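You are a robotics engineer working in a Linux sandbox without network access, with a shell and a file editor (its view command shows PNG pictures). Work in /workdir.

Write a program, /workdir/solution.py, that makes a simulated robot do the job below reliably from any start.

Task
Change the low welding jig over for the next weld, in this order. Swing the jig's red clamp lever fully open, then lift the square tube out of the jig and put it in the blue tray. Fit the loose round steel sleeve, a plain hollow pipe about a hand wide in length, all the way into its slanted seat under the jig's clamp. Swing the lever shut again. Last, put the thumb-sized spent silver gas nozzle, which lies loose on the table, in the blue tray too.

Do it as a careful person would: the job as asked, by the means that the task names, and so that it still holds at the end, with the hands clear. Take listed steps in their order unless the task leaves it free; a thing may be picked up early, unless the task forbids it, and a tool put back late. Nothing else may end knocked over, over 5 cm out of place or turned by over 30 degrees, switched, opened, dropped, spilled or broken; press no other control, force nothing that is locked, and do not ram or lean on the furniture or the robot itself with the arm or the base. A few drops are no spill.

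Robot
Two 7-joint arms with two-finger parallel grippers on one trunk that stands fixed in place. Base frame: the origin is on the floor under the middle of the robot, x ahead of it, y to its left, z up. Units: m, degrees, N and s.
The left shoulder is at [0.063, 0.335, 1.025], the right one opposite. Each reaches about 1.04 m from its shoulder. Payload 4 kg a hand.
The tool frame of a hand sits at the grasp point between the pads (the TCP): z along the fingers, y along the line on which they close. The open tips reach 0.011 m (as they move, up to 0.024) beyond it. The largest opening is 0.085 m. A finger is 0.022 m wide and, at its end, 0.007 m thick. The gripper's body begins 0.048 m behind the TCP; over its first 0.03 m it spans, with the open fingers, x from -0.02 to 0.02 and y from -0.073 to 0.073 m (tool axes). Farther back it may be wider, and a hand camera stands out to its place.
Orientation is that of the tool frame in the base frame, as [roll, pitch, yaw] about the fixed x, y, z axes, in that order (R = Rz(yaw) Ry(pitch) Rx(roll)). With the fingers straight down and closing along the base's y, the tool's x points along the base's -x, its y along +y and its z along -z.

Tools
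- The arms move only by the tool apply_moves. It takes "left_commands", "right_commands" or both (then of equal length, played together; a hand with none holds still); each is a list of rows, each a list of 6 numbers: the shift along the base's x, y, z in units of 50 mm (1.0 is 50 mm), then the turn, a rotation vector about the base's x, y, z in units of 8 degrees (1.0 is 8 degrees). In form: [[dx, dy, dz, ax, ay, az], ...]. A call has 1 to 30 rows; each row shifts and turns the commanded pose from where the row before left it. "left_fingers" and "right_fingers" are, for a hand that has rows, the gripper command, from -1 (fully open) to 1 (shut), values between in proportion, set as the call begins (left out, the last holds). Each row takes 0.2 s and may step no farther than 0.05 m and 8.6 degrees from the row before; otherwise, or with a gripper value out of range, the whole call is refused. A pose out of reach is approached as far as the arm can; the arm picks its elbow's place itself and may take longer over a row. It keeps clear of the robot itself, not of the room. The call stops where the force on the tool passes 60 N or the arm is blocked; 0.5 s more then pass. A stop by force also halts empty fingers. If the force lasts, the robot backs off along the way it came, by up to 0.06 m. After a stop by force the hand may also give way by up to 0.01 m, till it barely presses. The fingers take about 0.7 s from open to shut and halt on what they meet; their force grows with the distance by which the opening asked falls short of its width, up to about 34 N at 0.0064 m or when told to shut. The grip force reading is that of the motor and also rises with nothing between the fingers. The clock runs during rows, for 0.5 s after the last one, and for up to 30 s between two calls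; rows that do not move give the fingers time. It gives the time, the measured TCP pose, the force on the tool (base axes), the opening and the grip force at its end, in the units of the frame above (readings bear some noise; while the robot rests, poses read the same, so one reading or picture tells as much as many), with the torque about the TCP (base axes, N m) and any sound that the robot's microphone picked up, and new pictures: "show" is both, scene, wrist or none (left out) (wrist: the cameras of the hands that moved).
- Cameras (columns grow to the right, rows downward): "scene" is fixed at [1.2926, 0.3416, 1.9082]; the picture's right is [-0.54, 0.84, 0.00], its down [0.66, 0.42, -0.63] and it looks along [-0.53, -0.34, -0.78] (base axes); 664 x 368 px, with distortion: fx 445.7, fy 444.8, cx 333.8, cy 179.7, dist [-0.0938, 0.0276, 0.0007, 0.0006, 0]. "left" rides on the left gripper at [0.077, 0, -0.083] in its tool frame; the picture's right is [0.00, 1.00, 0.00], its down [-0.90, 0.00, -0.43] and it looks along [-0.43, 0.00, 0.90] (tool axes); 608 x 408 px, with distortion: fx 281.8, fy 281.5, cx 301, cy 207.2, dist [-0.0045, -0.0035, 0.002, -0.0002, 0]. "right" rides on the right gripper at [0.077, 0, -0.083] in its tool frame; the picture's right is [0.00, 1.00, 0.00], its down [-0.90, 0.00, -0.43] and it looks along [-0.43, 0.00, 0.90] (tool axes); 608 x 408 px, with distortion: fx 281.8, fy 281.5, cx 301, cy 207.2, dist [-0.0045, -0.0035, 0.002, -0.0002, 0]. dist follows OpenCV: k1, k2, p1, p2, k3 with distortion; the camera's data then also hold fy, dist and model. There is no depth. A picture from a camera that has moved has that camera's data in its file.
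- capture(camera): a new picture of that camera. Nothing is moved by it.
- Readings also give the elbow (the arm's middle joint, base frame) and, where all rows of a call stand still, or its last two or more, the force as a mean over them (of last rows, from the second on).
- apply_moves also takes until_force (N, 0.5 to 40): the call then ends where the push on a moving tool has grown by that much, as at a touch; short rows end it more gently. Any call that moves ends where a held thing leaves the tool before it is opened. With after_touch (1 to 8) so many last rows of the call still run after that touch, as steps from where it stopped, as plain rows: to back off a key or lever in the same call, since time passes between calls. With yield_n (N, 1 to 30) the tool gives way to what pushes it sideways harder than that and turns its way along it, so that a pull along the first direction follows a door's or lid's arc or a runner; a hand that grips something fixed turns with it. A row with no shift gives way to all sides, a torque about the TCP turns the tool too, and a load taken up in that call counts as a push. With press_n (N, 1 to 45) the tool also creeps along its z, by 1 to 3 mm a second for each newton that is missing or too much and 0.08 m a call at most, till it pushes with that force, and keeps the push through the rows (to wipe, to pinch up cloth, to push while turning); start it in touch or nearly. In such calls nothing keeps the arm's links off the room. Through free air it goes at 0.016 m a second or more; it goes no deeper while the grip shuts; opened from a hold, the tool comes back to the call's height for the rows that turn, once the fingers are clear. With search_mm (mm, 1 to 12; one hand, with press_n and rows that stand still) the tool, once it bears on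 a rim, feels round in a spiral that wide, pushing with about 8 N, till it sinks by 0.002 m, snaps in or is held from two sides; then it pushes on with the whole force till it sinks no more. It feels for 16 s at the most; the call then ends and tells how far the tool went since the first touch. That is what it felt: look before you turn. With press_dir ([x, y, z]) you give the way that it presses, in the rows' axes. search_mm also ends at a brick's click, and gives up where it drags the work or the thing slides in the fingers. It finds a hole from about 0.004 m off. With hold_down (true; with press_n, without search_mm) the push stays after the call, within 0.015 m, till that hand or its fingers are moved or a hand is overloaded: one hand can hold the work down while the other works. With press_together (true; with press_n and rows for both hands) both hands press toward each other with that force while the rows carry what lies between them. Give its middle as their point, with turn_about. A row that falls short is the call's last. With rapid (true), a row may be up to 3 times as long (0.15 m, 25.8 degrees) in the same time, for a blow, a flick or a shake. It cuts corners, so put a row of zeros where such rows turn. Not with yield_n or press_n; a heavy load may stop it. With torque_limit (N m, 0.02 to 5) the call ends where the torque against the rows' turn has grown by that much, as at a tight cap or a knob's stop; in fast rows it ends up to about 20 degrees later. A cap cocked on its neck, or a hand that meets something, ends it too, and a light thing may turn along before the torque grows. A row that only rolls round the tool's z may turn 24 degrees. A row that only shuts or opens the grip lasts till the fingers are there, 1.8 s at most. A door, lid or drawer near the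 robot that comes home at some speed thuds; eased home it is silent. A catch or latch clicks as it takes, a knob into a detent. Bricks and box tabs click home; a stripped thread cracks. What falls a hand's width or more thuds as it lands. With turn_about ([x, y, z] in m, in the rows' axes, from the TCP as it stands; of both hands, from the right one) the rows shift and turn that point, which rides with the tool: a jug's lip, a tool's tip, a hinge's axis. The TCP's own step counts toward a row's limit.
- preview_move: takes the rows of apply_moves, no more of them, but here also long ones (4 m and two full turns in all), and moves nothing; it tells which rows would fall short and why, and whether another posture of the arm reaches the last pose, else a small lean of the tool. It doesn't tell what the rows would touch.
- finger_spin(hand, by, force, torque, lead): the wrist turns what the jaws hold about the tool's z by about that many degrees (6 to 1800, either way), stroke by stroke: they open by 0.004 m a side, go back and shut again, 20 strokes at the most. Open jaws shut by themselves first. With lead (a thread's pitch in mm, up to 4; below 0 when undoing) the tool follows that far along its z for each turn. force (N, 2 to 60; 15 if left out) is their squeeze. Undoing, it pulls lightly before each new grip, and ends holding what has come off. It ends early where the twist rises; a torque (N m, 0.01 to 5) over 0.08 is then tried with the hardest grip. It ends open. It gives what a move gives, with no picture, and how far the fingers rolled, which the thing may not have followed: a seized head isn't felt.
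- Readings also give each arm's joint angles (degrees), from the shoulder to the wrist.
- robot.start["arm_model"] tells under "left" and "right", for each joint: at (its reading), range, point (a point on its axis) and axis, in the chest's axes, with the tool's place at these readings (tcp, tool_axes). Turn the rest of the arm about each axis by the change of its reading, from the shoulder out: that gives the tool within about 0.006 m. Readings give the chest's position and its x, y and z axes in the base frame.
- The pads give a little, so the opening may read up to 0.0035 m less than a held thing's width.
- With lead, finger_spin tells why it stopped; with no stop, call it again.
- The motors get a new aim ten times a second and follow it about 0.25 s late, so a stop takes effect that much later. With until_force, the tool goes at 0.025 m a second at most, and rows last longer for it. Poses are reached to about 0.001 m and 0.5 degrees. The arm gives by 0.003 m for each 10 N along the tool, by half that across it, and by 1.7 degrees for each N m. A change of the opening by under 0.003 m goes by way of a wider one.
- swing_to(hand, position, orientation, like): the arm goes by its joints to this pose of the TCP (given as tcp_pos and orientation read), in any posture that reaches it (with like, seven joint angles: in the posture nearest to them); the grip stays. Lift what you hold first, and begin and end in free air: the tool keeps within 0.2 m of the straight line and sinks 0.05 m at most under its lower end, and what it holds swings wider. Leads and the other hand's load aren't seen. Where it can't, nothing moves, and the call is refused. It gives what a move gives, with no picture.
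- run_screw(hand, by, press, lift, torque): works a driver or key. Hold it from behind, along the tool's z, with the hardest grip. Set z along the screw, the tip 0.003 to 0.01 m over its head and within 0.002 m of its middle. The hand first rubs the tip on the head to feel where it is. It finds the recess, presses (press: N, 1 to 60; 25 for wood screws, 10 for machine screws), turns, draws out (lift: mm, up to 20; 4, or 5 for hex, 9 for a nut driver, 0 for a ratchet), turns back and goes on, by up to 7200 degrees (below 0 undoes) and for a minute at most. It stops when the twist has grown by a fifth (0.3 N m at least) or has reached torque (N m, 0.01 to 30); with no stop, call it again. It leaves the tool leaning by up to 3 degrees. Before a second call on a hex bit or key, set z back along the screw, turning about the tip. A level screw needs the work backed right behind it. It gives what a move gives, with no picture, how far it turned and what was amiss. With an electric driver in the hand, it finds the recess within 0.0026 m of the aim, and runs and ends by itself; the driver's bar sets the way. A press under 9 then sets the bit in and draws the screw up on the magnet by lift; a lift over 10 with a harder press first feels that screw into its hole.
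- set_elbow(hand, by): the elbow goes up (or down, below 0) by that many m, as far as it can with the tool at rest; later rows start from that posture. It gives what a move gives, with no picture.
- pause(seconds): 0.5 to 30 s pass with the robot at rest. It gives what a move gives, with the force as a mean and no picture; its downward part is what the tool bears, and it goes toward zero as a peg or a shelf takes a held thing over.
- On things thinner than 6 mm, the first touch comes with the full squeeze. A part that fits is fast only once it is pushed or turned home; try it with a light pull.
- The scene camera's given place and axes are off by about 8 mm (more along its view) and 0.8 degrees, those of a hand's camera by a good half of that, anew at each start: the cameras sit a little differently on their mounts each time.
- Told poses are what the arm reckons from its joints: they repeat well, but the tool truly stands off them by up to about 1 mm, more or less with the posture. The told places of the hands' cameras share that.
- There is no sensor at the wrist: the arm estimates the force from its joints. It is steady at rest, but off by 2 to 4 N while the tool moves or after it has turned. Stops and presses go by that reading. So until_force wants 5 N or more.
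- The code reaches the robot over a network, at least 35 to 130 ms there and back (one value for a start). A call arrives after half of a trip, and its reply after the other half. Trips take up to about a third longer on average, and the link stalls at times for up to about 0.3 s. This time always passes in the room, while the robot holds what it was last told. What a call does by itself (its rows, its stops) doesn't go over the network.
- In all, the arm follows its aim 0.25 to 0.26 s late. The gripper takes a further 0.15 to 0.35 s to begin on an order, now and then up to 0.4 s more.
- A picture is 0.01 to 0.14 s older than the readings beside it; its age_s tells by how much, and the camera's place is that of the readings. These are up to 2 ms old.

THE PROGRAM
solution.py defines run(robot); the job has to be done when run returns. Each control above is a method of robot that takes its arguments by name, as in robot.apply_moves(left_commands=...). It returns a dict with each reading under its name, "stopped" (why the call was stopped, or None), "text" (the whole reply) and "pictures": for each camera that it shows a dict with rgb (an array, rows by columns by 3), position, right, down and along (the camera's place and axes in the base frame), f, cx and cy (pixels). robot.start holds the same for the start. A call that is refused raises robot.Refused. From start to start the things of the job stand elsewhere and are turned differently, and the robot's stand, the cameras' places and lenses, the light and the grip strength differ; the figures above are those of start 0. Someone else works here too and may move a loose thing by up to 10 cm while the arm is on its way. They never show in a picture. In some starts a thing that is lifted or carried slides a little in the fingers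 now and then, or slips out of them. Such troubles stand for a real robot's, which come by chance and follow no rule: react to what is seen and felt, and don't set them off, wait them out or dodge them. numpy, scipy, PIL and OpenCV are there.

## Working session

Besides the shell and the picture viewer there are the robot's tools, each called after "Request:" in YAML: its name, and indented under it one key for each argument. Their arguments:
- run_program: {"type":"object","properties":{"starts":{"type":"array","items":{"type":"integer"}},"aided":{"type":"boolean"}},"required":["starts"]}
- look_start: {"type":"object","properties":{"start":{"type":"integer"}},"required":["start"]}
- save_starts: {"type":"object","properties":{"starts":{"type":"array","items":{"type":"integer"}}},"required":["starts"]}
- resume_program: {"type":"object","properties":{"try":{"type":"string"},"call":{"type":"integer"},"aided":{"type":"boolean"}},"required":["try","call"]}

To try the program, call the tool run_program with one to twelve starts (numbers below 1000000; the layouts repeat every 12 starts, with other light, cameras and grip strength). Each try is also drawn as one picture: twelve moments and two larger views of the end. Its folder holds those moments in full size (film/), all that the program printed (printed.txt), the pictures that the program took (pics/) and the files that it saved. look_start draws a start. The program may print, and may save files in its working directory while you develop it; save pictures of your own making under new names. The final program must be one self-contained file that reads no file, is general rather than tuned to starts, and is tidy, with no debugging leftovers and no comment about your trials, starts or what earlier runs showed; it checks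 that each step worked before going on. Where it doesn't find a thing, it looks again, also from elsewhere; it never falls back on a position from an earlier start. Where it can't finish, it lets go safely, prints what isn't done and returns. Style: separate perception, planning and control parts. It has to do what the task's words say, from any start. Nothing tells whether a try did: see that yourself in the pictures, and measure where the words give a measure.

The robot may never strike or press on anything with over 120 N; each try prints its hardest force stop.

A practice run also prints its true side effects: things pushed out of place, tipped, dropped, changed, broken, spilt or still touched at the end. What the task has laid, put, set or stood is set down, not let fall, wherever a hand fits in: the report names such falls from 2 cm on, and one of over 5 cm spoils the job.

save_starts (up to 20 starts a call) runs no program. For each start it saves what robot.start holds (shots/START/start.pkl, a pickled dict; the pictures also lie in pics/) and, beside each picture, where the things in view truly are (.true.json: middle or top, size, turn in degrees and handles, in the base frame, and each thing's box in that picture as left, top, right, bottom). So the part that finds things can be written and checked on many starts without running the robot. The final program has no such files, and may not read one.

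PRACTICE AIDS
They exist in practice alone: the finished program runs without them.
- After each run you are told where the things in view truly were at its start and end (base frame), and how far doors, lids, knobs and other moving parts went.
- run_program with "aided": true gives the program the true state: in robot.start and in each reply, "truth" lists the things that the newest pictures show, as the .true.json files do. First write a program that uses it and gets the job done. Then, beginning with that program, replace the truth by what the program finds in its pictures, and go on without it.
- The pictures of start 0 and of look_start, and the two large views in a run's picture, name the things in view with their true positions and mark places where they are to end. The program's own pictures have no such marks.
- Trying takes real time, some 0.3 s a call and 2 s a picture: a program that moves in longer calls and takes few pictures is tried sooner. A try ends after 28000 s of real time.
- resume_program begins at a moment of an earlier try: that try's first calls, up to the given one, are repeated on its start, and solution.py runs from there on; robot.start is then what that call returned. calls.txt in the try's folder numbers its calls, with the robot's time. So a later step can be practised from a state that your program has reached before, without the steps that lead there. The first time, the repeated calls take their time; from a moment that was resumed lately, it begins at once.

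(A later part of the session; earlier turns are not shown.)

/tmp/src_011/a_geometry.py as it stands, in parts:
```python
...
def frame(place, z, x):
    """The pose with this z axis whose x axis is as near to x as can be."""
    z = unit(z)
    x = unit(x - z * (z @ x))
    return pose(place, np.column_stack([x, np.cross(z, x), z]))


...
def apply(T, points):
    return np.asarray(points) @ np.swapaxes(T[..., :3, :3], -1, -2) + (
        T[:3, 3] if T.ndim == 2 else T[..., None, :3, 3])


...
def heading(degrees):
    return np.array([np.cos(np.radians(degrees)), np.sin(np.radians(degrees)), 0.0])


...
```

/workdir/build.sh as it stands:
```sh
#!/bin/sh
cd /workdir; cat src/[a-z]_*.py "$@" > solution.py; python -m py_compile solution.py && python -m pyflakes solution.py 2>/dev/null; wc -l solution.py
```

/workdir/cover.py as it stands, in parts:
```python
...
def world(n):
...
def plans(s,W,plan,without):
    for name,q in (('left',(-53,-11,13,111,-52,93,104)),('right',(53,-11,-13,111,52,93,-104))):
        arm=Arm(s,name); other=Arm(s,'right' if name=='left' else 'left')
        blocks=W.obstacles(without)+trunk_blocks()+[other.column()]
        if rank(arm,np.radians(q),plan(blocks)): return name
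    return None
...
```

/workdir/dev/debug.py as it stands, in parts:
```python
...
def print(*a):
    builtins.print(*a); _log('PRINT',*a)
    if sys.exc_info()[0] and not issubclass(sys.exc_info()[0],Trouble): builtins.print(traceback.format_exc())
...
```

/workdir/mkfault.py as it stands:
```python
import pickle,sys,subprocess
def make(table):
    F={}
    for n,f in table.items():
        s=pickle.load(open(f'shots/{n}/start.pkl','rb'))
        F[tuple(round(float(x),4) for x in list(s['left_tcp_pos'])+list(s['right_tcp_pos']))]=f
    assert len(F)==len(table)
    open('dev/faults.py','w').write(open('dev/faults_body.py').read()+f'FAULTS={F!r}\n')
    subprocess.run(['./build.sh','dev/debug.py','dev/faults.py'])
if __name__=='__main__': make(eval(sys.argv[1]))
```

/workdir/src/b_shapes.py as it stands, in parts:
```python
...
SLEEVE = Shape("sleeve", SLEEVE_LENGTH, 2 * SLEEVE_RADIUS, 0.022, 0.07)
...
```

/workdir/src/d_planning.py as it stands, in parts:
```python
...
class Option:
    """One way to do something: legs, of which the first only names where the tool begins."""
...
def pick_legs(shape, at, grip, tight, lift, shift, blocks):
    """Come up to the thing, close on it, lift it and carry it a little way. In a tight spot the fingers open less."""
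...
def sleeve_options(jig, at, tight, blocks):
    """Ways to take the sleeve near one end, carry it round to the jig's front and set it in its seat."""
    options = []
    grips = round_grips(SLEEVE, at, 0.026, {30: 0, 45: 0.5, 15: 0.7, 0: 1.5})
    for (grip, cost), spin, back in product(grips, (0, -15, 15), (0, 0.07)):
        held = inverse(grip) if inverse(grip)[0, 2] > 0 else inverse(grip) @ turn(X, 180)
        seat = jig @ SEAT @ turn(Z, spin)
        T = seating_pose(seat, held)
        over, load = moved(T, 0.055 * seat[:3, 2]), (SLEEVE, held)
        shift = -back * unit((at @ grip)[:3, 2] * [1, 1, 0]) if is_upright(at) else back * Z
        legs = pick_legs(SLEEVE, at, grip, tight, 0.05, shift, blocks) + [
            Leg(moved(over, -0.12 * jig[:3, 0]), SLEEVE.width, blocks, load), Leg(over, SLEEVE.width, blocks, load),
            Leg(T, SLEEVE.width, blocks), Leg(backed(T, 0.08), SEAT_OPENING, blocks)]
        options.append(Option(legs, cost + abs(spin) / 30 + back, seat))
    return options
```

```bash
cd /workdir; grep -n -A10 "FAULT" runs/012_start4/log.txt | cut -c1-230; grep -n "stow_tube" runs/012_start4/log.txt | cut -c1-200 | head -20; echo; sed -n '/FAULT/,$p' runs/012_start1/log.txt | grep "  =" | cut -c1-200 | head -16
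```

```text
112:FAULT let fall square tube
113-stow_tube/stow/pick l t 179.4 [0.7786, 0.1184, 0.8615] [-90.1, 0.0, -89.6] F [1.3, 0.4, -7.0] w 0.0851 q [35, 70, 11, 98, -32, -74, 87]  
114-stow_tube/stow/pick l t 182.4 [0.7791, 0.1186, 0.8626] [-90.3, -0.1, -89.6] F [2.2, -0.6, -2.6] w 0.04 q [35, 70, 11, 98, -32, -74, 87]  
115-stow_tube/stow/pick l t 183.5 [0.7791, 0.1186, 0.8625] [-90.3, -0.1, -89.6] F [2.2, -0.8, -2.9] w 0.04 q [35, 70, 11, 98, -32, -74, 87]  
116-stow_tube/stow/pick/carry/move l t 184.6 [0.7288, 0.1182, 0.8621] [-89.8, 0.1, -89.8] F [1.5, -1.7, -0.6] w 0.04 q [38, 69, 10, 107, -34, -82, 85]  
117-stow_tube/stow/carry/move l t 190.5 [0.4899, 0.194, 0.8078] [-179.7, -0.4, -99.1] F [0.0, 3.0, 1.0] w 0.04 q [35, 38, 27, 105, -25, 42, 105]  
118-shot 16 left stow_tube/stow
119-shot 17 right stow_tube/stow
120-  = find_tray [[0.4388, 0.2026, 0.7052] z[0.0, 0.0, 1.0] yaw81.4] 3.7s
121-stow_tube/stow/set_down/move l t 195.7 [0.4886, 0.1956, 0.7615] [-180.0, -0.1, -99.1] F [-2.4, 2.2, 1.3] w 0.04 q [34, 44, 25, 106, -29, 36, 108]  
122-stow_tube/stow/set_down/feel l t 199.2 [0.489, 0.1949, 0.741] [-179.8, 0.0, -99.1] F [1.1, 0.8, 0.4] w 0.04 q [32, 46, 22, 107, -30, 33, 109] stopped in row 15 (left hand): the force on the tool changed by as much as was asked
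97:stow_tube/stow/pick/begin/go/fingers l t 154.8 [0.3507, 0.4057, 1.209] [-179.6, -55.5, -35.5] F [3.6, -1.8, 1.8] w 0.0664 q [-51, -11, 15, 110, 128, -93, -76]  
98:REFUSED stow_tube/stow/pick/begin/go/swing swing_to was refused: it found no way there; nothing moved
99:stow_tube/stow/pick/begin/go/swing/swing l t 156.2 [0.4188, 0.3798, 1.2387] [-159.5, -66.1, -63.9] F [3.0, -3.1, 1.9] w 0.0664 q [-46, -3, 13, 110, 115, -92, -62]  
100:stow_tube/stow/pick/begin/go/swing/swing l t 157.7 [0.4805, 0.3532, 1.265] [-122.8, -70.1, -104.6] F [3.6, -2.6, 1.6] w 0.0664 q [-41, 4, 9, 109, 102, -91, -50]  
101:stow_tube/stow/pick/begin/go/swing/swing l t 159.1 [0.5392, 0.3288, 1.283] [-90.2, -65.1, -137.4] F [3.5, -3.2, 0.1] w 0.0664 q [-31, 11, 11, 109, 88, -90, -36]  
102:stow_tube/stow/pick/begin/go/swing/swing l t 160.5 [0.5959, 0.3067, 1.289] [-72.6, -57.9, -151.8] F [3.8, -3.8, 1.5] w 0.0664 q [-23, 18, 11, 108, 74, -90, -23]  
103:stow_tube/stow/pick/begin/go/swing l t 164.0 [0.7731, 0.2028, 1.1426] [-63.3, -39.1, -132.3] F [3.7, -3.8, 0.0] w 0.0664 q [7, 47, 9, 106, 20, -87, 31]  
104:stow_tube/stow/pick/begin/go/swing l t 167.4 [0.7189, 0.1181, 0.8169] [-90.0, -0.2, -90.1] F [3.4, -4.0, 1.0] w 0.0664 q [38, 76, 9, 105, -35, -85, 83]  
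105:shot 15 left stow_tube/stow/pick/make_sure
107:stow_tube/stow/pick/reach/feel l t 172.8 [0.8296, 0.1189, 0.8168] [-90.2, 0.2, -89.6] F [0.5, 0.8, -1.5] w 0.0664 q [32, 78, 12, 85, -32, -69, 89]  
108:stow_tube/stow/pick/reach/settle/move l t 173.5 [0.8287, 0.1185, 0.8176] [-90.0, -0.2, -90.0] F [1.5, -0.3, -1.5] w 0.0664 q [32, 78, 12, 86, -31, -70, 88]  
109:stow_tube/stow/pick/grip/fingers l t 174.9 [0.8287, 0.1185, 0.8172] [-89.9, 0.0, -90.0] F [1.2, -0.2, -1.7] w 0.04 q [32, 78, 12, 85, -31, -70, 88]  
110:stow_tube/stow/pick/carry/move l t 176.8 [0.8286, 0.1179, 0.862] [-89.8, 0.0, -90.0] F [1.2, 0.2, -6.9] w 0.04 q [33, 72, 13, 89, -30, -68, 89]  
111:stow_tube/stow/pick/carry/move l t 177.9 [0.7783, 0.1184, 0.8624] [-90.0, 0.0, -89.6] F [0.6, -0.7, -8.3] w 0.04 q [35, 70, 11, 98, -32, -74, 87]  
113:stow_tube/stow/pick l t 179.4 [0.7786, 0.1184, 0.8615] [-90.1, 0.0, -89.6] F [1.3, 0.4, -7.0] w 0.0851 q [35, 70, 11, 98, -32, -74, 87]  
114:stow_tube/stow/pick l t 182.4 [0.7791, 0.1186, 0.8626] [-90.3, -0.1, -89.6] F [2.2, -0.6, -2.6] w 0.04 q [35, 70, 11, 98, -32, -74, 87]  
115:stow_tube/stow/pick l t 183.5 [0.7791, 0.1186, 0.8625] [-90.3, -0.1, -89.6] F [2.2, -0.8, -2.9] w 0.04 q [35, 70, 11, 98, -32, -74, 87]  
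116:stow_tube/stow/pick/carry/move l t 184.6 [0.7288, 0.1182, 0.8621] [-89.8, 0.1, -89.8] F [1.5, -1.7, -0.6] w 0.04 q [38, 69, 10, 107, -34, -82, 85]  
117:stow_tube/stow/carry/move l t 190.5 [0.4899, 0.194, 0.8078] [-179.7, -0.4, -99.1] F [0.0, 3.0, 1.0] w 0.04 q [35, 38, 27, 105, -25, 42, 105]  
118:shot 16 left stow_tube/stow

  = rank 500 (0.261, opt0.00) 0.1s
  = joint_way 1 0.0s
  = find_loose ((0.390, [[0.4745, -0.1922, 0.7222] z[-0.954, 0.3, 0.0] yaw0.0]), (0.338, [[0.5274, -0.1541, 0.7221] z[0.058, 0.998, 0.0] yaw0.0]), (0.304, [[0.4754, -0.1726, 0.7221] z[-0.999, 0.053, 0
  = rank 358 (1.637, opt1.20) 0.0s
  = joint_way 1 0.0s
  = find_loose ((0.369, [[0.4738, -0.1979, 0.7222] z[-0.922, 0.386, 0.0] yaw0.0]), (0.302, [[0.4762, -0.1748, 0.7222] z[-0.996, 0.09, 0.0] yaw0.0]), (0.164, [[0.4895, -0.164, 0.7221] z[0.989, 0.146, 0
  = find_aslant (0.437, [[0.4759, -0.1882, 0.7411] z[-0.939, 0.278, -0.201] yaw162.8]) 2.4s
  = pin_down [[0.4759, -0.1882, 0.7411] z[-0.939, 0.278, -0.201] yaw162.8] 3.2s
  = rank 0  0.7s
  = rank 500 (0.473, opt0.00) 0.3s
  = joint_way 1 0.0s
  = rank 0  0.3s
  = rank 0  0.4s
  = rank 0  0.3s
  = rank 500 (0.376, opt0.00) 0.1s
  = joint_way 1 0.0s
```

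```bash
cd /workdir; cat > cover2.py <<'E'
from cover import *
cases=[(1,None)]+[(1,(-0.307,-0.279,98)),(10,(-0.33,-0.234,168)),(0,(-0.339,-0.215,172)),(8,(-0.338,-0.27,120)),(8,(-0.322,-0.253,25)),(9,(-0.301,-0.213,177))]
for n,c in cases:
    s,W,T=world(n)
    at=frame((0.4759,-0.1882,0.7411),np.array([-0.939,0.278,-0.201]),Z) if c is None else frame(apply(W.jig,(c[0],c[1],0.0185)),heading(c[2]),Z)
    W.things[SLEEVE]=at; res=[]
    for k in (2,3,4,5,6,7,8):
        def plan(blocks):
            return [Option(o.legs[:k],o.cost) for o in sleeve_options(W.jig,at,True,blocks)]
        res.append(plans(s,W,plan,SLEEVE))
    print(n,c,res,flush=True)
E
python cover2.py
```

```text
1 None ['left', 'left', None, None, None, None, None]
1 (-0.307, -0.279, 98) ['left', 'left', 'left', None, None, None, None]
10 (-0.33, -0.234, 168) ['left', 'left', 'left', None, None, None, None]
0 (-0.339, -0.215, 172) ['left', 'left', 'left', None, None, None, None]
8 (-0.338, -0.27, 120) ['left', 'left', 'left', None, None, None, None]
8 (-0.322, -0.253, 25) ['left', 'left', 'left', None, None, None, None]
9 (-0.301, -0.213, 177) ['left', 'left', None, None, None, None, None]
```

```bash
cd /workdir; python - <<'E'
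def sub(p,pairs):
    s=open(p).read()
    for a,b in pairs:
        assert s.count(a)==1,(p,a,s.count(a)); s=s.replace(a,b)
    open(p,'w').write(s)
sub('src/d_planning.py',[
('''        legs = pick_legs(SLEEVE, at, grip, tight, 0.05, shift, blocks) + [
''','''        if tight:    # round the edge of the screen
            shift = shift + jig[:3, :3] @ (-0.04, 0.14, 0)
        legs = pick_legs(SLEEVE, at, grip, tight, 0.05, shift, blocks) + [
'''),
])
E
python cover2.py
```

```text
1 None ['left', 'left', 'left', 'left', 'left', 'left', 'left']
1 (-0.307, -0.279, 98) ['left', 'left', 'left', 'left', 'left', 'left', 'left']
10 (-0.33, -0.234, 168) ['left', 'left', 'left', 'left', 'left', 'left', 'left']
0 (-0.339, -0.215, 172) ['left', 'left', 'left', 'left', 'left', 'left', 'left']
8 (-0.338, -0.27, 120) ['left', 'left', 'left', 'left', 'left', 'left', 'left']
8 (-0.322, -0.253, 25) ['left', 'left', 'left', 'left', 'left', 'left', 'left']
9 (-0.301, -0.213, 177) ['left', 'left', None, None, None, None, None]
```

```bash
cd /workdir; (timeout 500 python cover.py up 1 60 > /tmp/c1.txt 2>&1 &) ; timeout 500 python cover.py lying 1 60 > /tmp/c2.txt 2>&1; sleep 10; cat /tmp/c1.txt /tmp/c2.txt; python mkfault.py "{1:('drop','sleeve',2,0.3),8:('drop','sleeve',1,0.3),4:('drop','tube',2,0.7)}"
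```

```text
6 [-0.255 -0.155] 0 gap 0.003
up 59 of 60
lying 60 of 60
1996 solution.py
```

Request:
run_program:
  starts: [1,8,4]

```text
start 1: the program ran to its end; ended at 459 s after 199 calls; force stops 0; side effects: none; picture: runs/013_start1/film.png
truly, at the start (base frame, m): jig clamp lever middle [0.736, -0.072, 0.947], turned to -0.0 degrees (shut 0.0, open 55.0); square tube middle [0.736, 0.111, 0.817], turned -90.0 degrees; tube tray middle [0.324, 0.304, 0.72], turned -95.0 degrees; round sleeve middle [0.439, -0.273, 0.755], turned -22.0 degrees; sleeve seat top [0.736, -0.039, 0.786], turned -90.0 degrees; spent gas nozzle middle [0.658, 0.185, 0.715], turned -109.0 degrees; right spatter screen middle [0.816, -0.214, 1.041], turned 180.0 degrees; jig clamp arm middle [0.736, -0.034, 0.873], turned to 0.0 degrees (shut -1.0, open 97.0); nut middle [0.514, 0.032, 0.709], turned -80.0 degrees; wire offcut middle [0.572, 0.182, 0.707], turned -90.0 degrees; wire offcut middle [0.577, 0.099, 0.707], turned -90.0 degrees; wire offcut middle [0.567, -0.014, 0.707], turned -90.0 degrees
truly, at the end (base frame, m): jig clamp lever middle [0.736, -0.072, 0.947], turned to -0.0 degrees (shut 0.0, open 55.0); square tube middle [0.37, 0.297, 0.729], turned -95.0 degrees; tube tray middle [0.324, 0.304, 0.72], turned -95.0 degrees; round sleeve middle [0.735, -0.005, 0.823], turned -81.0 degrees; sleeve seat top [0.736, -0.039, 0.786], turned -90.0 degrees; spent gas nozzle middle [0.279, 0.374, 0.719], turned -153.0 degrees
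truly, parts that move: jig clamp lever turns from 0 (shut) to 55 (open) degrees: -0 at the start, -0 to 55 on the way, -0 at the end; jig clamp arm turns from -1 (shut) to 97 (open) degrees: 0 at the start, 0 to 95 on the way, -0 at the end; torch trigger turns from 0 (shut) to 8 (open) degrees: -0 at the start, -0 to -0 on the way, -0 at the end; side clamp lever turns from 0 (shut) to 110 (open) degrees: -0 at the start, -0 to -0 on the way, -0 at the end; side clamp ram slides from -1 (shut) to 51 (open) mm: -0 at the start, -0 to -0 on the way, -0 at the end
fault: ('drop', 'sleeve', 2, 0.3)
Trouble with 'fit the sleeve into its seat': the sleeve left the fingers
The jig is changed over.

start 8: the program ran to its end; ended at 481 s after 206 calls; force stops 0; side effects: none; picture: runs/013_start8/film.png
truly, at the start (base frame, m): jig clamp lever middle [0.736, -0.072, 0.947], turned to -0.0 degrees (shut 0.0, open 55.0); square tube middle [0.736, 0.11, 0.817], turned -90.0 degrees; tube tray middle [0.317, 0.292, 0.72], turned -92.0 degrees; round sleeve middle [0.362, -0.255, 0.755], turned 46.0 degrees; sleeve seat top [0.736, -0.039, 0.786], turned -90.0 degrees; spent gas nozzle middle [0.658, 0.185, 0.715], turned -109.0 degrees; jig clamp arm middle [0.736, -0.035, 0.873], turned to 0.0 degrees (shut -1.0, open 97.0); wire offcut middle [0.572, 0.182, 0.707], turned -90.0 degrees; nut middle [0.514, 0.032, 0.709], turned -80.0 degrees; wire offcut middle [0.577, 0.099, 0.707], turned -90.0 degrees
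truly, at the end (base frame, m): jig clamp lever middle [0.736, -0.072, 0.947], turned to -0.0 degrees (shut 0.0, open 55.0); square tube middle [0.365, 0.289, 0.729], turned -92.0 degrees; tube tray middle [0.317, 0.292, 0.72], turned -92.0 degrees; round sleeve middle [0.735, -0.005, 0.823], turned 160.0 degrees; sleeve seat top [0.736, -0.039, 0.786], turned -90.0 degrees; spent gas nozzle middle [0.271, 0.361, 0.719], turned -153.0 degrees
truly, parts that move: jig clamp lever turns from 0 (shut) to 55 (open) degrees: -0 at the start, -0 to 55 on the way, -0 at the end; jig clamp arm turns from -1 (shut) to 97 (open) degrees: 0 at the start, 0 to 95 on the way, -0 at the end; torch trigger turns from 0 (shut) to 8 (open) degrees: -0 at the start, -0 to -0 on the way, -0 at the end; upper clamp ram slides from -1 (shut) to 67 (open) mm: 0 at the start, 0 to 0 on the way, 0 at the end; side clamp lever turns from 0 (shut) to 110 (open) degrees: -0 at the start, -0 to -0 on the way, -0 at the end; side clamp ram slides from -1 (shut) to 51 (open) mm: -0 at the start, -0 to -0 on the way, -0 at the end
fault: ('drop', 'sleeve', 1, 0.3)
Trouble with 'fit the sleeve into its seat': the sleeve left the fingers
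Trouble with 'fit the sleeve into its seat': the sleeve doesn't show where it was
The jig is changed over.

start 4: the program ran to its end; ended at 421 s after 186 calls; force stops 0; side effects: offcut was pushed out of place; picture: runs/013_start4/film.png
truly, at the start (base frame, m): jig clamp lever middle [0.836, -0.072, 0.947], turned to -0.0 degrees (shut 0.0, open 55.0); square tube middle [0.836, 0.11, 0.817], turned -90.0 degrees; tube tray middle [0.439, 0.198, 0.72], turned 82.0 degrees; round sleeve middle [0.452, -0.057, 0.755], turned 117.0 degrees; sleeve seat top [0.836, -0.039, 0.786], turned -90.0 degrees; spent gas nozzle middle [0.758, 0.185, 0.715], turned -109.0 degrees
truly, at the end (base frame, m): jig clamp lever middle [0.836, -0.072, 0.947], turned to -0.0 degrees (shut 0.0, open 55.0); square tube middle [0.49, 0.187, 0.729], turned -99.0 degrees; tube tray middle [0.438, 0.198, 0.72], turned 82.0 degrees; round sleeve middle [0.834, -0.005, 0.823], turned 96.0 degrees; sleeve seat top [0.836, -0.039, 0.786], turned -90.0 degrees; spent gas nozzle middle [0.385, 0.135, 0.719], turned -63.0 degrees
truly, parts that move: jig clamp lever turns from 0 (shut) to 55 (open) degrees: -0 at the start, -0 to 55 on the way, -0 at the end; jig clamp arm turns from -1 (shut) to 97 (open) degrees: 0 at the start, 0 to 95 on the way, -0 at the end; side clamp lever turns from 0 (shut) to 110 (open) degrees: -0 at the start, -0 to -0 on the way, -0 at the end; torch trigger turns from 0 (shut) to 8 (open) degrees: -0 at the start, -0 to -0 on the way, -0 at the end; side clamp ram slides from -1 (shut) to 51 (open) mm: -0 at the start, -0 to -0 on the way, -0 at the end
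fault: ('drop', 'tube', 2, 0.7)
Trouble with 'put the square tube in the tray': the square tube left the fingers
The jig is changed over.
```

```bash
cd /workdir; ./build.sh; python - <<'E'
import ast,re,collections
s=open('solution.py').read(); t=ast.parse(s)
defs=set()
for n in ast.walk(t):
    if isinstance(n,(ast.FunctionDef,ast.ClassDef)): defs.add(n.name)
for n in t.body:
    if isinstance(n,ast.Assign):
        for x in ast.walk(n):
            if isinstance(x,ast.Name) and isinstance(x.ctx,ast.Store): defs.add(x.id)
    if isinstance(n,(ast.Import,ast.ImportFrom)): defs|={a.asname or a.name for a in n.names}
c=collections.Counter(re.findall(r'\w+',s))
print('used once:',[d for d in defs if c[d]<2])
for f in ast.walk(t):
    if isinstance(f,ast.FunctionDef):
        names=collections.Counter(x.id for x in ast.walk(f) if isinstance(x,ast.Name) and isinstance(x.ctx,ast.Load))
        for a in f.args.args:
            if a.arg not in names and a.arg!='self': print('unused arg',f.name,a.arg)
        for x in ast.walk(f):
            if isinstance(x,ast.Name) and isinstance(x.ctx,ast.Store) and x.id not in names and x.id!='_': print('unused var',f.name,x.id)
E
grep -nE "open\(|pickle|truth|FAULT|trial|start [0-9]|debug|TODO|time\.sleep|import (os|sys|json)" solution.py; awk 'length>120' solution.py | wc -l; grep -n "print(" solution.py; md5sum solution.py; cp solution.py /tmp/final_candidate.py
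```

```text
1892 solution.py
used once: ['JIG_OUTLINE', 'run']
0
1754:                print(f"Trouble with '{name}': {trouble}")
1892:    print("Not done: " + "; ".join(name for name, _ in steps) if steps else "The jig is changed over.")
a41decc4f7ec87fe4fdbd45dad41f96c  solution.py
```

```bash
cd /workdir; sed -i '/^JIG_OUTLINE = /d' src/c_perception.py; ./build.sh; grep -n "JIG_OUTLINE" solution.py | head -3; python -c "import solution; print(solution.run)"; md5sum solution.py; cp solution.py /tmp/final_candidate.py
```

```text
1891 solution.py
437:LOADED_JIG_OUTLINE = Lines(prism_edges(JIG_SOLIDS), 0.008, JIG_SOLIDS + [TUBE.corners(TUBE_IN_JIG)])
689:        for jig in search(seeing, LOADED_JIG_OUTLINE, anchors, shifts, 1):
690:            score = support(seeing, LOADED_JIG_OUTLINE, jig)[0]
<function run at 0x7feb03b43240>
149a28527e118e4ebe1f4d29ece4f58b  solution.py
```

Request:
run_program:
  starts: [50400,61213,72026,83439,94252,105065,216078,327091,438104,549117,660130,771143]

```text
start 50400: the program ran to its end; ended at 362 s after 159 calls; force stops 0; side effects: none; picture: runs/014_start50400/film.png
truly, at the start (base frame, m): jig clamp lever middle [0.936, -0.172, 0.947], turned to -0.0 degrees (shut 0.0, open 55.0); square tube middle [0.936, 0.01, 0.817], turned -90.0 degrees; tube tray middle [0.56, 0.12, 0.72], turned -90.0 degrees; round sleeve middle [0.504, -0.376, 0.755], turned 29.0 degrees; sleeve seat top [0.936, -0.139, 0.786], turned -90.0 degrees; spent gas nozzle middle [0.858, 0.085, 0.715], turned -109.0 degrees
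truly, at the end (base frame, m): jig clamp lever middle [0.936, -0.172, 0.947], turned to 0.0 degrees (shut 0.0, open 55.0); square tube middle [0.515, 0.126, 0.729], turned -90.0 degrees; tube tray middle [0.56, 0.12, 0.72], turned -90.0 degrees; round sleeve middle [0.935, -0.105, 0.823], turned 90.0 degrees; sleeve seat top [0.936, -0.139, 0.786], turned -90.0 degrees; spent gas nozzle middle [0.612, 0.124, 0.719], turned -109.0 degrees
truly, parts that move: jig clamp lever turns from 0 (shut) to 55 (open) degrees: -0 at the start, -0 to 55 on the way, 0 at the end; jig clamp arm turns from -1 (shut) to 97 (open) degrees: 0 at the start, 0 to 95 on the way, -0 at the end; side clamp lever turns from 0 (shut) to 110 (open) degrees: -0 at the start, -0 to -0 on the way, -0 at the end; torch trigger turns from 0 (shut) to 8 (open) degrees: -0 at the start, -0 to -0 on the way, -0 at the end; side clamp ram slides from -1 (shut) to 51 (open) mm: -0 at the start, -0 to -0 on the way, -0 at the end
The jig is changed over.

start 61213: the program ran to its end; ended at 399 s after 167 calls; force stops 0; side effects: none; picture: runs/014_start61213/film.png
truly, at the start (base frame, m): jig clamp lever middle [0.736, -0.072, 0.947], turned to -0.0 degrees (shut 0.0, open 55.0); square tube middle [0.736, 0.11, 0.817], turned -90.0 degrees; tube tray middle [0.324, 0.304, 0.72], turned -95.0 degrees; round sleeve middle [0.439, -0.273, 0.755], turned -22.0 degrees; sleeve seat top [0.736, -0.039, 0.786], turned -90.0 degrees; spent gas nozzle middle [0.658, 0.185, 0.715], turned -109.0 degrees
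truly, at the end (base frame, m): jig clamp lever middle [0.736, -0.072, 0.947], turned to -0.0 degrees (shut 0.0, open 55.0); square tube middle [0.373, 0.298, 0.729], turned -95.0 degrees; tube tray middle [0.324, 0.304, 0.72], turned -95.0 degrees; round sleeve middle [0.737, -0.005, 0.823], turned 19.0 degrees; sleeve seat top [0.736, -0.039, 0.786], turned -90.0 degrees; spent gas nozzle middle [0.281, 0.378, 0.719], turned -153.0 degrees
truly, parts that move: jig clamp lever turns from 0 (shut) to 55 (open) degrees: -0 at the start, -0 to 55 on the way, -0 at the end; jig clamp arm turns from -1 (shut) to 97 (open) degrees: 0 at the start, 0 to 95 on the way, -0 at the end; torch trigger turns from 0 (shut) to 8 (open) degrees: -0 at the start, -0 to -0 on the way, -0 at the end; side clamp lever turns from 0 (shut) to 110 (open) degrees: -0 at the start, -0 to -0 on the way, -0 at the end; side clamp ram slides from -1 (shut) to 51 (open) mm: -0 at the start, -0 to -0 on the way, -0 at the end
The jig is changed over.

start 72026: the program ran to its end; ended at 398 s after 171 calls; force stops 0; side effects: none; picture: runs/014_start72026/film.png
truly, at the start (base frame, m): jig clamp lever middle [0.886, -0.122, 0.947], turned to -0.0 degrees (shut 0.0, open 55.0); square tube middle [0.886, 0.06, 0.817], turned -90.0 degrees; tube tray middle [0.51, 0.17, 0.72], turned -90.0 degrees; round sleeve middle [0.592, -0.074, 0.755], turned -102.0 degrees; sleeve seat top [0.886, -0.089, 0.786], turned -90.0 degrees; spent gas nozzle middle [0.808, 0.135, 0.715], turned -109.0 degrees
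truly, at the end (base frame, m): jig clamp lever middle [0.886, -0.122, 0.947], turned to -0.0 degrees (shut 0.0, open 55.0); square tube middle [0.464, 0.172, 0.729], turned -92.0 degrees; tube tray middle [0.51, 0.17, 0.72], turned -90.0 degrees; round sleeve middle [0.886, -0.055, 0.822], turned -90.0 degrees; sleeve seat top [0.886, -0.089, 0.786], turned -90.0 degrees; spent gas nozzle middle [0.56, 0.168, 0.719], turned -108.0 degrees
truly, parts that move: jig clamp lever turns from 0 (shut) to 55 (open) degrees: -0 at the start, -0 to 55 on the way, -0 at the end; jig clamp arm turns from -1 (shut) to 97 (open) degrees: 0 at the start, 0 to 95 on the way, -0 at the end; torch trigger turns from 0 (shut) to 8 (open) degrees: -0 at the start, -0 to -0 on the way, -0 at the end; side clamp lever turns from 0 (shut) to 110 (open) degrees: -0 at the start, -0 to -0 on the way, -0 at the end; side clamp ram slides from -1 (shut) to 51 (open) mm: -0 at the start, -0 to -0 on the way, -0 at the end
The jig is changed over.

start 83439: the program ran to its end; ended at 368 s after 169 calls; force stops 0; side effects: none; picture: runs/014_start83439/film.png
truly, at the start (base frame, m): jig clamp lever middle [0.886, -0.122, 0.947], turned to -0.0 degrees (shut 0.0, open 55.0); square tube middle [0.886, 0.06, 0.817], turned -90.0 degrees; tube tray middle [0.484, 0.205, 0.72], turned -95.0 degrees; round sleeve middle [0.482, -0.193, 0.755], turned 37.0 degrees; sleeve seat top [0.886, -0.089, 0.786], turned -90.0 degrees; spent gas nozzle middle [0.808, 0.135, 0.715], turned -109.0 degrees
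truly, at the end (base frame, m): jig clamp lever middle [0.886, -0.122, 0.947], turned to 0.0 degrees (shut 0.0, open 55.0); square tube middle [0.437, 0.209, 0.729], turned -95.0 degrees; tube tray middle [0.484, 0.205, 0.72], turned -95.0 degrees; round sleeve middle [0.886, -0.055, 0.823], turned 122.0 degrees; sleeve seat top [0.886, -0.089, 0.786], turned -90.0 degrees; spent gas nozzle middle [0.531, 0.199, 0.719], turned -108.0 degrees
truly, parts that move: jig clamp lever turns from 0 (shut) to 55 (open) degrees: -0 at the start, -0 to 55 on the way, 0 at the end; jig clamp arm turns from -1 (shut) to 97 (open) degrees: 0 at the start, 0 to 95 on the way, -0 at the end; side clamp lever turns from 0 (shut) to 110 (open) degrees: -0 at the start, -0 to -0 on the way, -0 at the end; torch trigger turns from 0 (shut) to 8 (open) degrees: -0 at the start, -0 to -0 on the way, -0 at the end; side clamp ram slides from -1 (shut) to 51 (open) mm: -0 at the start, -0 to -0 on the way, -0 at the end
The jig is changed over.

start 94252: the program ran to its end; ended at 389 s after 164 calls; force stops 0; side effects: none; picture: runs/014_start94252/film.png
truly, at the start (base frame, m): jig clamp lever middle [0.836, -0.072, 0.947], turned to -0.0 degrees (shut 0.0, open 55.0); square tube middle [0.836, 0.111, 0.817], turned -90.0 degrees; tube tray middle [0.439, 0.198, 0.72], turned 82.0 degrees; round sleeve middle [0.452, -0.057, 0.755], turned 117.0 degrees; sleeve seat top [0.836, -0.039, 0.786], turned -90.0 degrees; spent gas nozzle middle [0.758, 0.185, 0.715], turned -109.0 degrees
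truly, at the end (base frame, m): jig clamp lever middle [0.836, -0.072, 0.947], turned to -0.0 degrees (shut 0.0, open 55.0); square tube middle [0.487, 0.19, 0.729], turned -99.0 degrees; tube tray middle [0.439, 0.198, 0.72], turned 82.0 degrees; round sleeve middle [0.835, -0.005, 0.823], turned 106.0 degrees; sleeve seat top [0.836, -0.039, 0.786], turned -90.0 degrees; spent gas nozzle middle [0.383, 0.135, 0.719], turned -63.0 degrees
truly, parts that move: jig clamp lever turns from 0 (shut) to 55 (open) degrees: -0 at the start, -0 to 55 on the way, -0 at the end; jig clamp arm turns from -1 (shut) to 97 (open) degrees: 0 at the start, 0 to 95 on the way, -0 at the end; side clamp lever turns from 0 (shut) to 110 (open) degrees: -0 at the start, -0 to -0 on the way, -0 at the end; torch trigger turns from 0 (shut) to 8 (open) degrees: -0 at the start, -0 to -0 on the way, -0 at the end; side clamp ram slides from -1 (shut) to 51 (open) mm: -0 at the start, -0 to -0 on the way, -0 at the end
The jig is changed over.

start 105065: the program ran to its end; ended at 383 s after 167 calls; force stops 0; side effects: none; picture: runs/014_start105065/film.png
truly, at the start (base frame, m): jig clamp lever middle [0.886, -0.172, 0.947], turned to -0.0 degrees (shut 0.0, open 55.0); square tube middle [0.886, 0.01, 0.817], turned -90.0 degrees; tube tray middle [0.51, 0.12, 0.72], turned -90.0 degrees; round sleeve middle [0.417, -0.329, 0.755], turned 5.0 degrees; sleeve seat top [0.886, -0.139, 0.786], turned -90.0 degrees; spent gas nozzle middle [0.808, 0.085, 0.715], turned -109.0 degrees
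truly, at the end (base frame, m): jig clamp lever middle [0.886, -0.172, 0.947], turned to -0.0 degrees (shut 0.0, open 55.0); square tube middle [0.56, 0.127, 0.729], turned -90.0 degrees; tube tray middle [0.51, 0.12, 0.72], turned -90.0 degrees; round sleeve middle [0.885, -0.105, 0.823], turned 53.0 degrees; sleeve seat top [0.886, -0.139, 0.786], turned -90.0 degrees; spent gas nozzle middle [0.466, 0.128, 0.719], turned -108.0 degrees
truly, parts that move: jig clamp lever turns from 0 (shut) to 55 (open) degrees: -0 at the start, -0 to 55 on the way, -0 at the end; jig clamp arm turns from -1 (shut) to 97 (open) degrees: 0 at the start, 0 to 95 on the way, -0 at the end; side clamp lever turns from 0 (shut) to 110 (open) degrees: -0 at the start, -0 to -0 on the way, -0 at the end; torch trigger turns from 0 (shut) to 8 (open) degrees: -0 at the start, -0 to -0 on the way, -0 at the end; side clamp ram slides from -1 (shut) to 51 (open) mm: -0 at the start, -0 to -0 on the way, -0 at the end
The jig is changed over.

start 216078: the program ran to its end; ended at 367 s after 166 calls; force stops 0; side effects: none; picture: runs/014_start216078/film.png
truly, at the start (base frame, m): jig clamp lever middle [0.836, -0.172, 0.947], turned to -0.0 degrees (shut 0.0, open 55.0); square tube middle [0.836, 0.011, 0.817], turned -90.0 degrees; tube tray middle [0.46, 0.12, 0.72], turned -90.0 degrees; round sleeve middle [0.565, -0.256, 0.755], turned 62.0 degrees; sleeve seat top [0.836, -0.139, 0.786], turned -90.0 degrees; spent gas nozzle middle [0.758, 0.085, 0.715], turned -109.0 degrees; wire offcut middle [0.672, 0.082, 0.707], turned -90.0 degrees; nut middle [0.614, -0.068, 0.709], turned -80.0 degrees
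truly, at the end (base frame, m): jig clamp lever middle [0.836, -0.172, 0.947], turned to -0.0 degrees (shut 0.0, open 55.0); square tube middle [0.407, 0.12, 0.729], turned -89.0 degrees; tube tray middle [0.46, 0.12, 0.72], turned -90.0 degrees; round sleeve middle [0.836, -0.105, 0.823], turned 120.0 degrees; sleeve seat top [0.836, -0.139, 0.786], turned -90.0 degrees; spent gas nozzle middle [0.504, 0.119, 0.719], turned -108.0 degrees
truly, parts that move: jig clamp lever turns from 0 (shut) to 55 (open) degrees: -0 at the start, -0 to 55 on the way, -0 at the end; jig clamp arm turns from -1 (shut) to 97 (open) degrees: 0 at the start, 0 to 95 on the way, -0 at the end; torch trigger turns from 0 (shut) to 8 (open) degrees: -0 at the start, -0 to -0 on the way, -0 at the end; side clamp lever turns from 0 (shut) to 110 (open) degrees: -0 at the start, -0 to -0 on the way, -0 at the end; side clamp ram slides from -1 (shut) to 51 (open) mm: -0 at the start, -0 to -0 on the way, -0 at the end
The jig is changed over.

start 327091: the program ran to its end; ended at 382 s after 162 calls; force stops 0; side effects: none; picture: runs/014_start327091/film.png
truly, at the start (base frame, m): jig clamp lever middle [0.836, -0.122, 0.947], turned to -0.0 degrees (shut 0.0, open 55.0); square tube middle [0.836, 0.061, 0.817], turned -90.0 degrees; tube tray middle [0.458, 0.258, 0.72], turned 93.0 degrees; round sleeve middle [0.474, -0.048, 0.755], turned -27.0 degrees; sleeve seat top [0.836, -0.089, 0.786], turned -90.0 degrees; spent gas nozzle middle [0.758, 0.135, 0.715], turned -109.0 degrees
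truly, at the end (base frame, m): jig clamp lever middle [0.836, -0.122, 0.947], turned to -0.0 degrees (shut 0.0, open 55.0); square tube middle [0.508, 0.258, 0.729], turned -87.0 degrees; tube tray middle [0.458, 0.258, 0.72], turned 93.0 degrees; round sleeve middle [0.836, -0.055, 0.823], turned -25.0 degrees; sleeve seat top [0.836, -0.089, 0.786], turned -90.0 degrees; spent gas nozzle middle [0.414, 0.253, 0.719], turned -153.0 degrees
truly, parts that move: jig clamp lever turns from 0 (shut) to 55 (open) degrees: -0 at the start, -0 to 55 on the way, -0 at the end; side clamp ram slides from -1 (shut) to 51 (open) mm: -0 at the start, -0 to -0 on the way, -0 at the end; jig clamp arm turns from -1 (shut) to 97 (open) degrees: 0 at the start, 0 to 95 on the way, -0 at the end; side clamp lever turns from 0 (shut) to 110 (open) degrees: -0 at the start, -0 to -0 on the way, -0 at the end; torch trigger turns from 0 (shut) to 8 (open) degrees: -0 at the start, -0 to -0 on the way, -0 at the end
The jig is changed over.

start 438104: the program ran to its end; ended at 393 s after 169 calls; force stops 0; side effects: none; picture: runs/014_start438104/film.png
truly, at the start (base frame, m): jig clamp lever middle [0.736, -0.072, 0.947], turned to -0.0 degrees (shut 0.0, open 55.0); square tube middle [0.736, 0.11, 0.817], turned -90.0 degrees; tube tray middle [0.317, 0.292, 0.72], turned -92.0 degrees; round sleeve middle [0.362, -0.255, 0.755], turned 46.0 degrees; sleeve seat top [0.736, -0.039, 0.786], turned -90.0 degrees; spent gas nozzle middle [0.658, 0.185, 0.715], turned -109.0 degrees; right spatter screen middle [0.816, -0.214, 1.041], turned 180.0 degrees; wire offcut middle [0.572, 0.182, 0.707], turned -90.0 degrees; nut middle [0.514,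 0.032, 0.709], turned -80.0 degrees; jig clamp arm middle [0.736, -0.035, 0.873], turned to 0.0 degrees (shut -1.0, open 97.0); wire offcut middle [0.577, 0.099, 0.707], turned -90.0 degrees
truly, at the end (base frame, m): jig clamp lever middle [0.736, -0.072, 0.947], turned to -0.0 degrees (shut 0.0, open 55.0); square tube middle [0.366, 0.289, 0.729], turned -92.0 degrees; tube tray middle [0.317, 0.292, 0.72], turned -92.0 degrees; round sleeve middle [0.737, -0.005, 0.823], turned 154.0 degrees; sleeve seat top [0.736, -0.039, 0.786], turned -90.0 degrees; spent gas nozzle middle [0.272, 0.359, 0.719], turned -153.0 degrees
truly, parts that move: jig clamp lever turns from 0 (shut) to 55 (open) degrees: -0 at the start, -0 to 55 on the way, -0 at the end; jig clamp arm turns from -1 (shut) to 97 (open) degrees: 0 at the start, -0.1 to 95 on the way, -0 at the end; torch trigger turns from 0 (shut) to 8 (open) degrees: -0 at the start, -0 to -0 on the way, -0 at the end; side clamp lever turns from 0 (shut) to 110 (open) degrees: -0 at the start, -0 to -0 on the way, -0 at the end; side clamp ram slides from -1 (shut) to 51 (open) mm: -0 at the start, -0 to -0 on the way, -0 at the end
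The jig is changed over.

start 549117: the program ran to its end; ended at 379 s after 179 calls; force stops 0; side effects: none; picture: runs/014_start549117/film.png
truly, at the start (base frame, m): jig clamp lever middle [0.836, -0.172, 0.947], turned to -0.0 degrees (shut 0.0, open 55.0); square tube middle [0.836, 0.01, 0.817], turned -90.0 degrees; tube tray middle [0.46, 0.12, 0.72], turned -90.0 degrees; round sleeve middle [0.498, -0.309, 0.755], turned -46.0 degrees; sleeve seat top [0.836, -0.139, 0.786], turned -90.0 degrees; spent gas nozzle middle [0.758, 0.085, 0.715], turned -109.0 degrees
truly, at the end (base frame, m): jig clamp lever middle [0.836, -0.172, 0.947], turned to -0.0 degrees (shut 0.0, open 55.0); square tube middle [0.411, 0.12, 0.729], turned -91.0 degrees; tube tray middle [0.46, 0.12, 0.72], turned -90.0 degrees; round sleeve middle [0.834, -0.105, 0.823], turned 10.0 degrees; sleeve seat top [0.836, -0.139, 0.786], turned -90.0 degrees; spent gas nozzle middle [0.507, 0.116, 0.719], turned -108.0 degrees
truly, parts that move: jig clamp lever turns from 0 (shut) to 55 (open) degrees: -0 at the start, -0 to 55 on the way, -0 at the end; jig clamp arm turns from -1 (shut) to 97 (open) degrees: 0 at the start, 0 to 95 on the way, -0 at the end; torch trigger turns from 0 (shut) to 8 (open) degrees: -0 at the start, -0 to -0 on the way, -0 at the end; side clamp lever turns from 0 (shut) to 110 (open) degrees: -0 at the start, -0 to -0 on the way, -0 at the end; side clamp ram slides from -1 (shut) to 51 (open) mm: -0 at the start, -0 to -0 on the way, -0 at the end
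The jig is changed over.

start 660130: the program ran to its end; ended at 398 s after 168 calls; force stops 0; side effects: none; picture: runs/014_start660130/film.png
truly, at the start (base frame, m): jig clamp lever middle [0.836, -0.072, 0.947], turned to -0.0 degrees (shut 0.0, open 55.0); square tube middle [0.836, 0.11, 0.817], turned -90.0 degrees; tube tray middle [0.46, 0.22, 0.72], turned -90.0 degrees; round sleeve middle [0.451, -0.26, 0.755], turned -28.0 degrees; sleeve seat top [0.836, -0.039, 0.786], turned -90.0 degrees; spent gas nozzle middle [0.758, 0.185, 0.715], turned -109.0 degrees
truly, at the end (base frame, m): jig clamp lever middle [0.836, -0.072, 0.947], turned to -0.0 degrees (shut 0.0, open 55.0); square tube middle [0.512, 0.222, 0.729], turned -90.0 degrees; tube tray middle [0.46, 0.22, 0.72], turned -90.0 degrees; round sleeve middle [0.836, -0.005, 0.823], turned 50.0 degrees; sleeve seat top [0.836, -0.039, 0.786], turned -90.0 degrees; spent gas nozzle middle [0.415, 0.153, 0.719], turned -63.0 degrees
truly, parts that move: jig clamp lever turns from 0 (shut) to 55 (open) degrees: -0 at the start, -0 to 55 on the way, -0 at the end; jig clamp arm turns from -1 (shut) to 97 (open) degrees: 0 at the start, 0 to 95 on the way, -0 at the end; side clamp lever turns from 0 (shut) to 110 (open) degrees: -0 at the start, -0 to -0 on the way, -0 at the end; torch trigger turns from 0 (shut) to 8 (open) degrees: -0 at the start, -0 to -0 on the way, -0 at the end; side clamp ram slides from -1 (shut) to 51 (open) mm: -0 at the start, -0 to -0 on the way, -0 at the end
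The jig is changed over.

start 771143: the program ran to its end; ended at 375 s after 169 calls; force stops 0; side effects: none; picture: runs/014_start771143/film.png
truly, at the start (base frame, m): jig clamp lever middle [0.786, -0.222, 0.947], turned to -0.0 degrees (shut 0.0, open 55.0); square tube middle [0.786, -0.04, 0.817], turned -90.0 degrees; tube tray middle [0.382, 0.128, 0.72], turned -85.0 degrees; round sleeve middle [0.316, -0.252, 0.755], turned 120.0 degrees; sleeve seat top [0.786, -0.189, 0.786], turned -90.0 degrees; spent gas nozzle middle [0.708, 0.035, 0.715], turned -109.0 degrees; right spatter screen middle [0.866, -0.364, 1.041], turned 180.0 degrees; jig clamp arm middle [0.786, -0.185, 0.873], turned to 0.0 degrees (shut -1.0, open 97.0)
truly, at the end (base frame, m): jig clamp lever middle [0.786, -0.222, 0.947], turned to -0.0 degrees (shut 0.0, open 55.0); square tube middle [0.434, 0.13, 0.729], turned -85.0 degrees; tube tray middle [0.382, 0.128, 0.72], turned -85.0 degrees; round sleeve middle [0.787, -0.155, 0.823], turned -143.0 degrees; sleeve seat top [0.786, -0.189, 0.786], turned -90.0 degrees; spent gas nozzle middle [0.345, 0.052, 0.719], turned -108.0 degrees
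truly, parts that move: jig clamp lever turns from 0 (shut) to 55 (open) degrees: -0 at the start, -0 to 55 on the way, -0 at the end; jig clamp arm turns from -1 (shut) to 97 (open) degrees: 0 at the start, 0 to 95 on the way, -0 at the end; side clamp ram slides from -1 (shut) to 51 (open) mm: -0 at the start, -0 to -0 on the way, -0 at the end; side clamp lever turns from 0 (shut) to 110 (open) degrees: -0 at the start, -0 to -0 on the way, -0 at the end; torch trigger turns from 0 (shut) to 8 (open) degrees: -0 at the start, -0 to -0 on the way, -0 at the end
The jig is changed over.
```

View /workdir/runs/014_start72026/film.png

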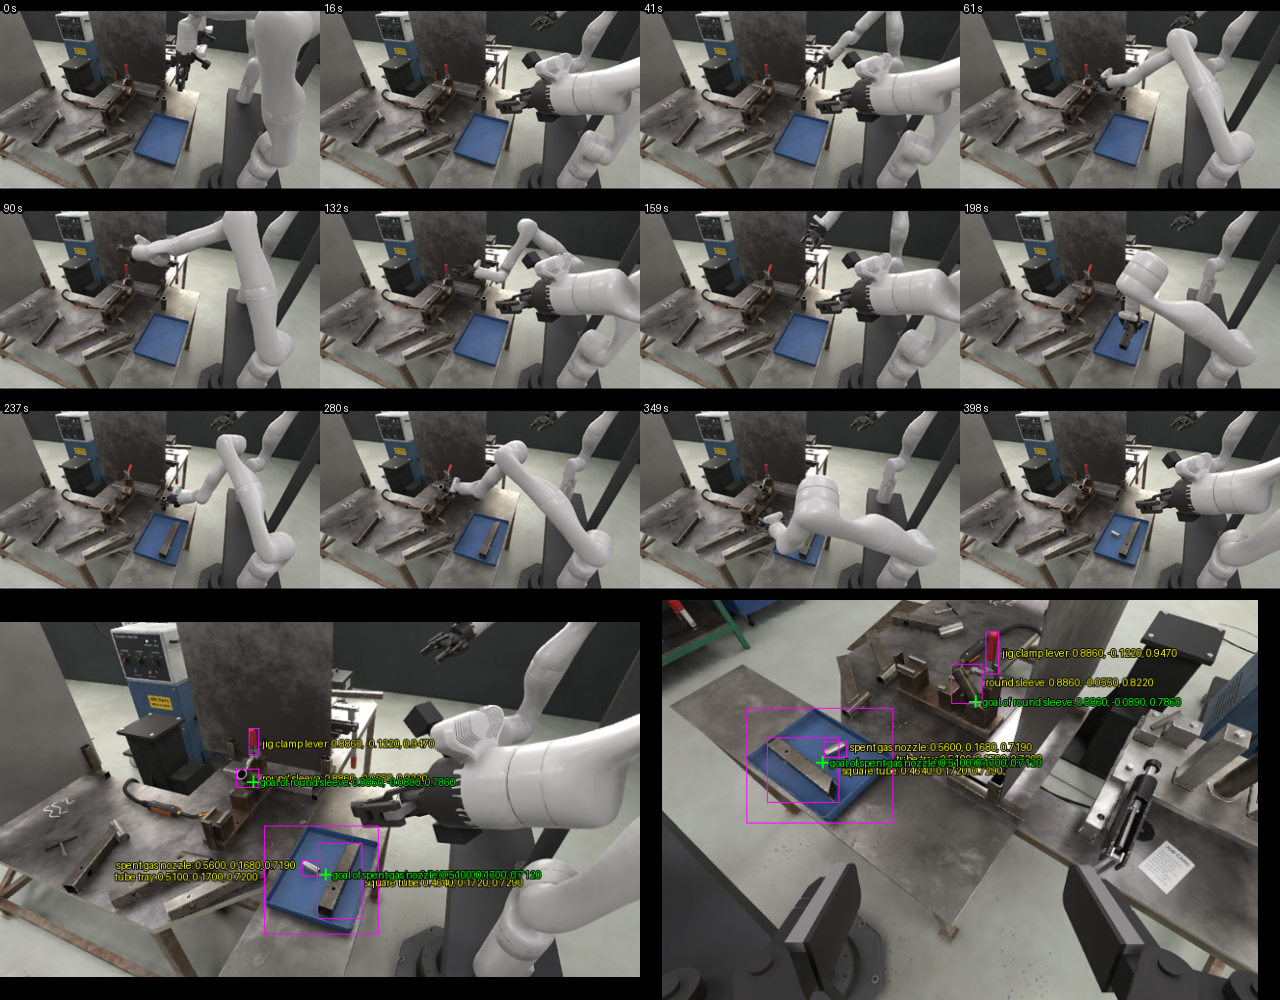

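```bash
cd /workdir; md5sum solution.py /tmp/final_candidate.py; ls runs/014_start72026 runs/014_start72026/film; head -5 runs/014_start72026/calls.txt | cut -c1-300; sed -n 108,135p runs/014_start72026/calls.txt | cut -c1-220; for r in runs/014_*; do echo $r $(cat $r/printed.txt) until_force=$(grep -c until_force $r/calls.txt); done
```

```text
149a28527e118e4ebe1f4d29ece4f58b  solution.py
149a28527e118e4ebe1f4d29ece4f58b  /tmp/final_candidate.py
runs/014_start72026:
calls.txt
film
film.png
pics
printed.txt
solution.py

runs/014_start72026/film:
00_0s.png
01_16s.png
02_41s.png
03_61s.png
04_90s.png
05_132s.png
06_159s.png
07_198s.png
08_237s.png
09_280s.png
10_349s.png
11_398s.png
1 1.6 s apply_moves
2 3.5 s apply_moves
3 7.3 s swing_to
4 10.5 s swing_to
5 13.3 s swing_to
108 256.3 s apply_moves
109 260.3 s apply_moves
110 261.9 s apply_moves
111 262.0 s capture
112 263.9 s apply_moves
113 264.8 s apply_moves
114 265.8 s apply_moves
115 266.6 s apply_moves
116 271.4 s apply_moves
117 274.9 s apply_moves
118 276.4 s apply_moves
119 278.4 s apply_moves
120 278.6 s capture
121 280.5 s apply_moves
122 283.5 s swing_to
123 283.6 s capture
124 287.5 s swing_to
125 290.9 s swing_to
126 294.2 s swing_to
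127 296.3 s apply_moves
128 299.6 s swing_to
129 302.9 s swing_to
130 306.0 s swing_to
131 308.9 s swing_to
132 309.1 s capture
133 312.9 s apply_moves
134 313.8 s apply_moves
135 316.4 s apply_moves
runs/014_start105065 The jig is changed over. until_force=0
runs/014_start216078 The jig is changed over. until_force=0
runs/014_start327091 The jig is changed over. until_force=0
runs/014_start438104 The jig is changed over. until_force=0
runs/014_start50400 The jig is changed over. until_force=0
runs/014_start549117 The jig is changed over. until_force=0
runs/014_start61213 The jig is changed over. until_force=0
runs/014_start660130 The jig is changed over. until_force=0
runs/014_start72026 The jig is changed over. until_force=0
runs/014_start771143 The jig is changed over. until_force=0
runs/014_start83439 The jig is changed over. until_force=0
runs/014_start94252 The jig is changed over. until_force=0
```

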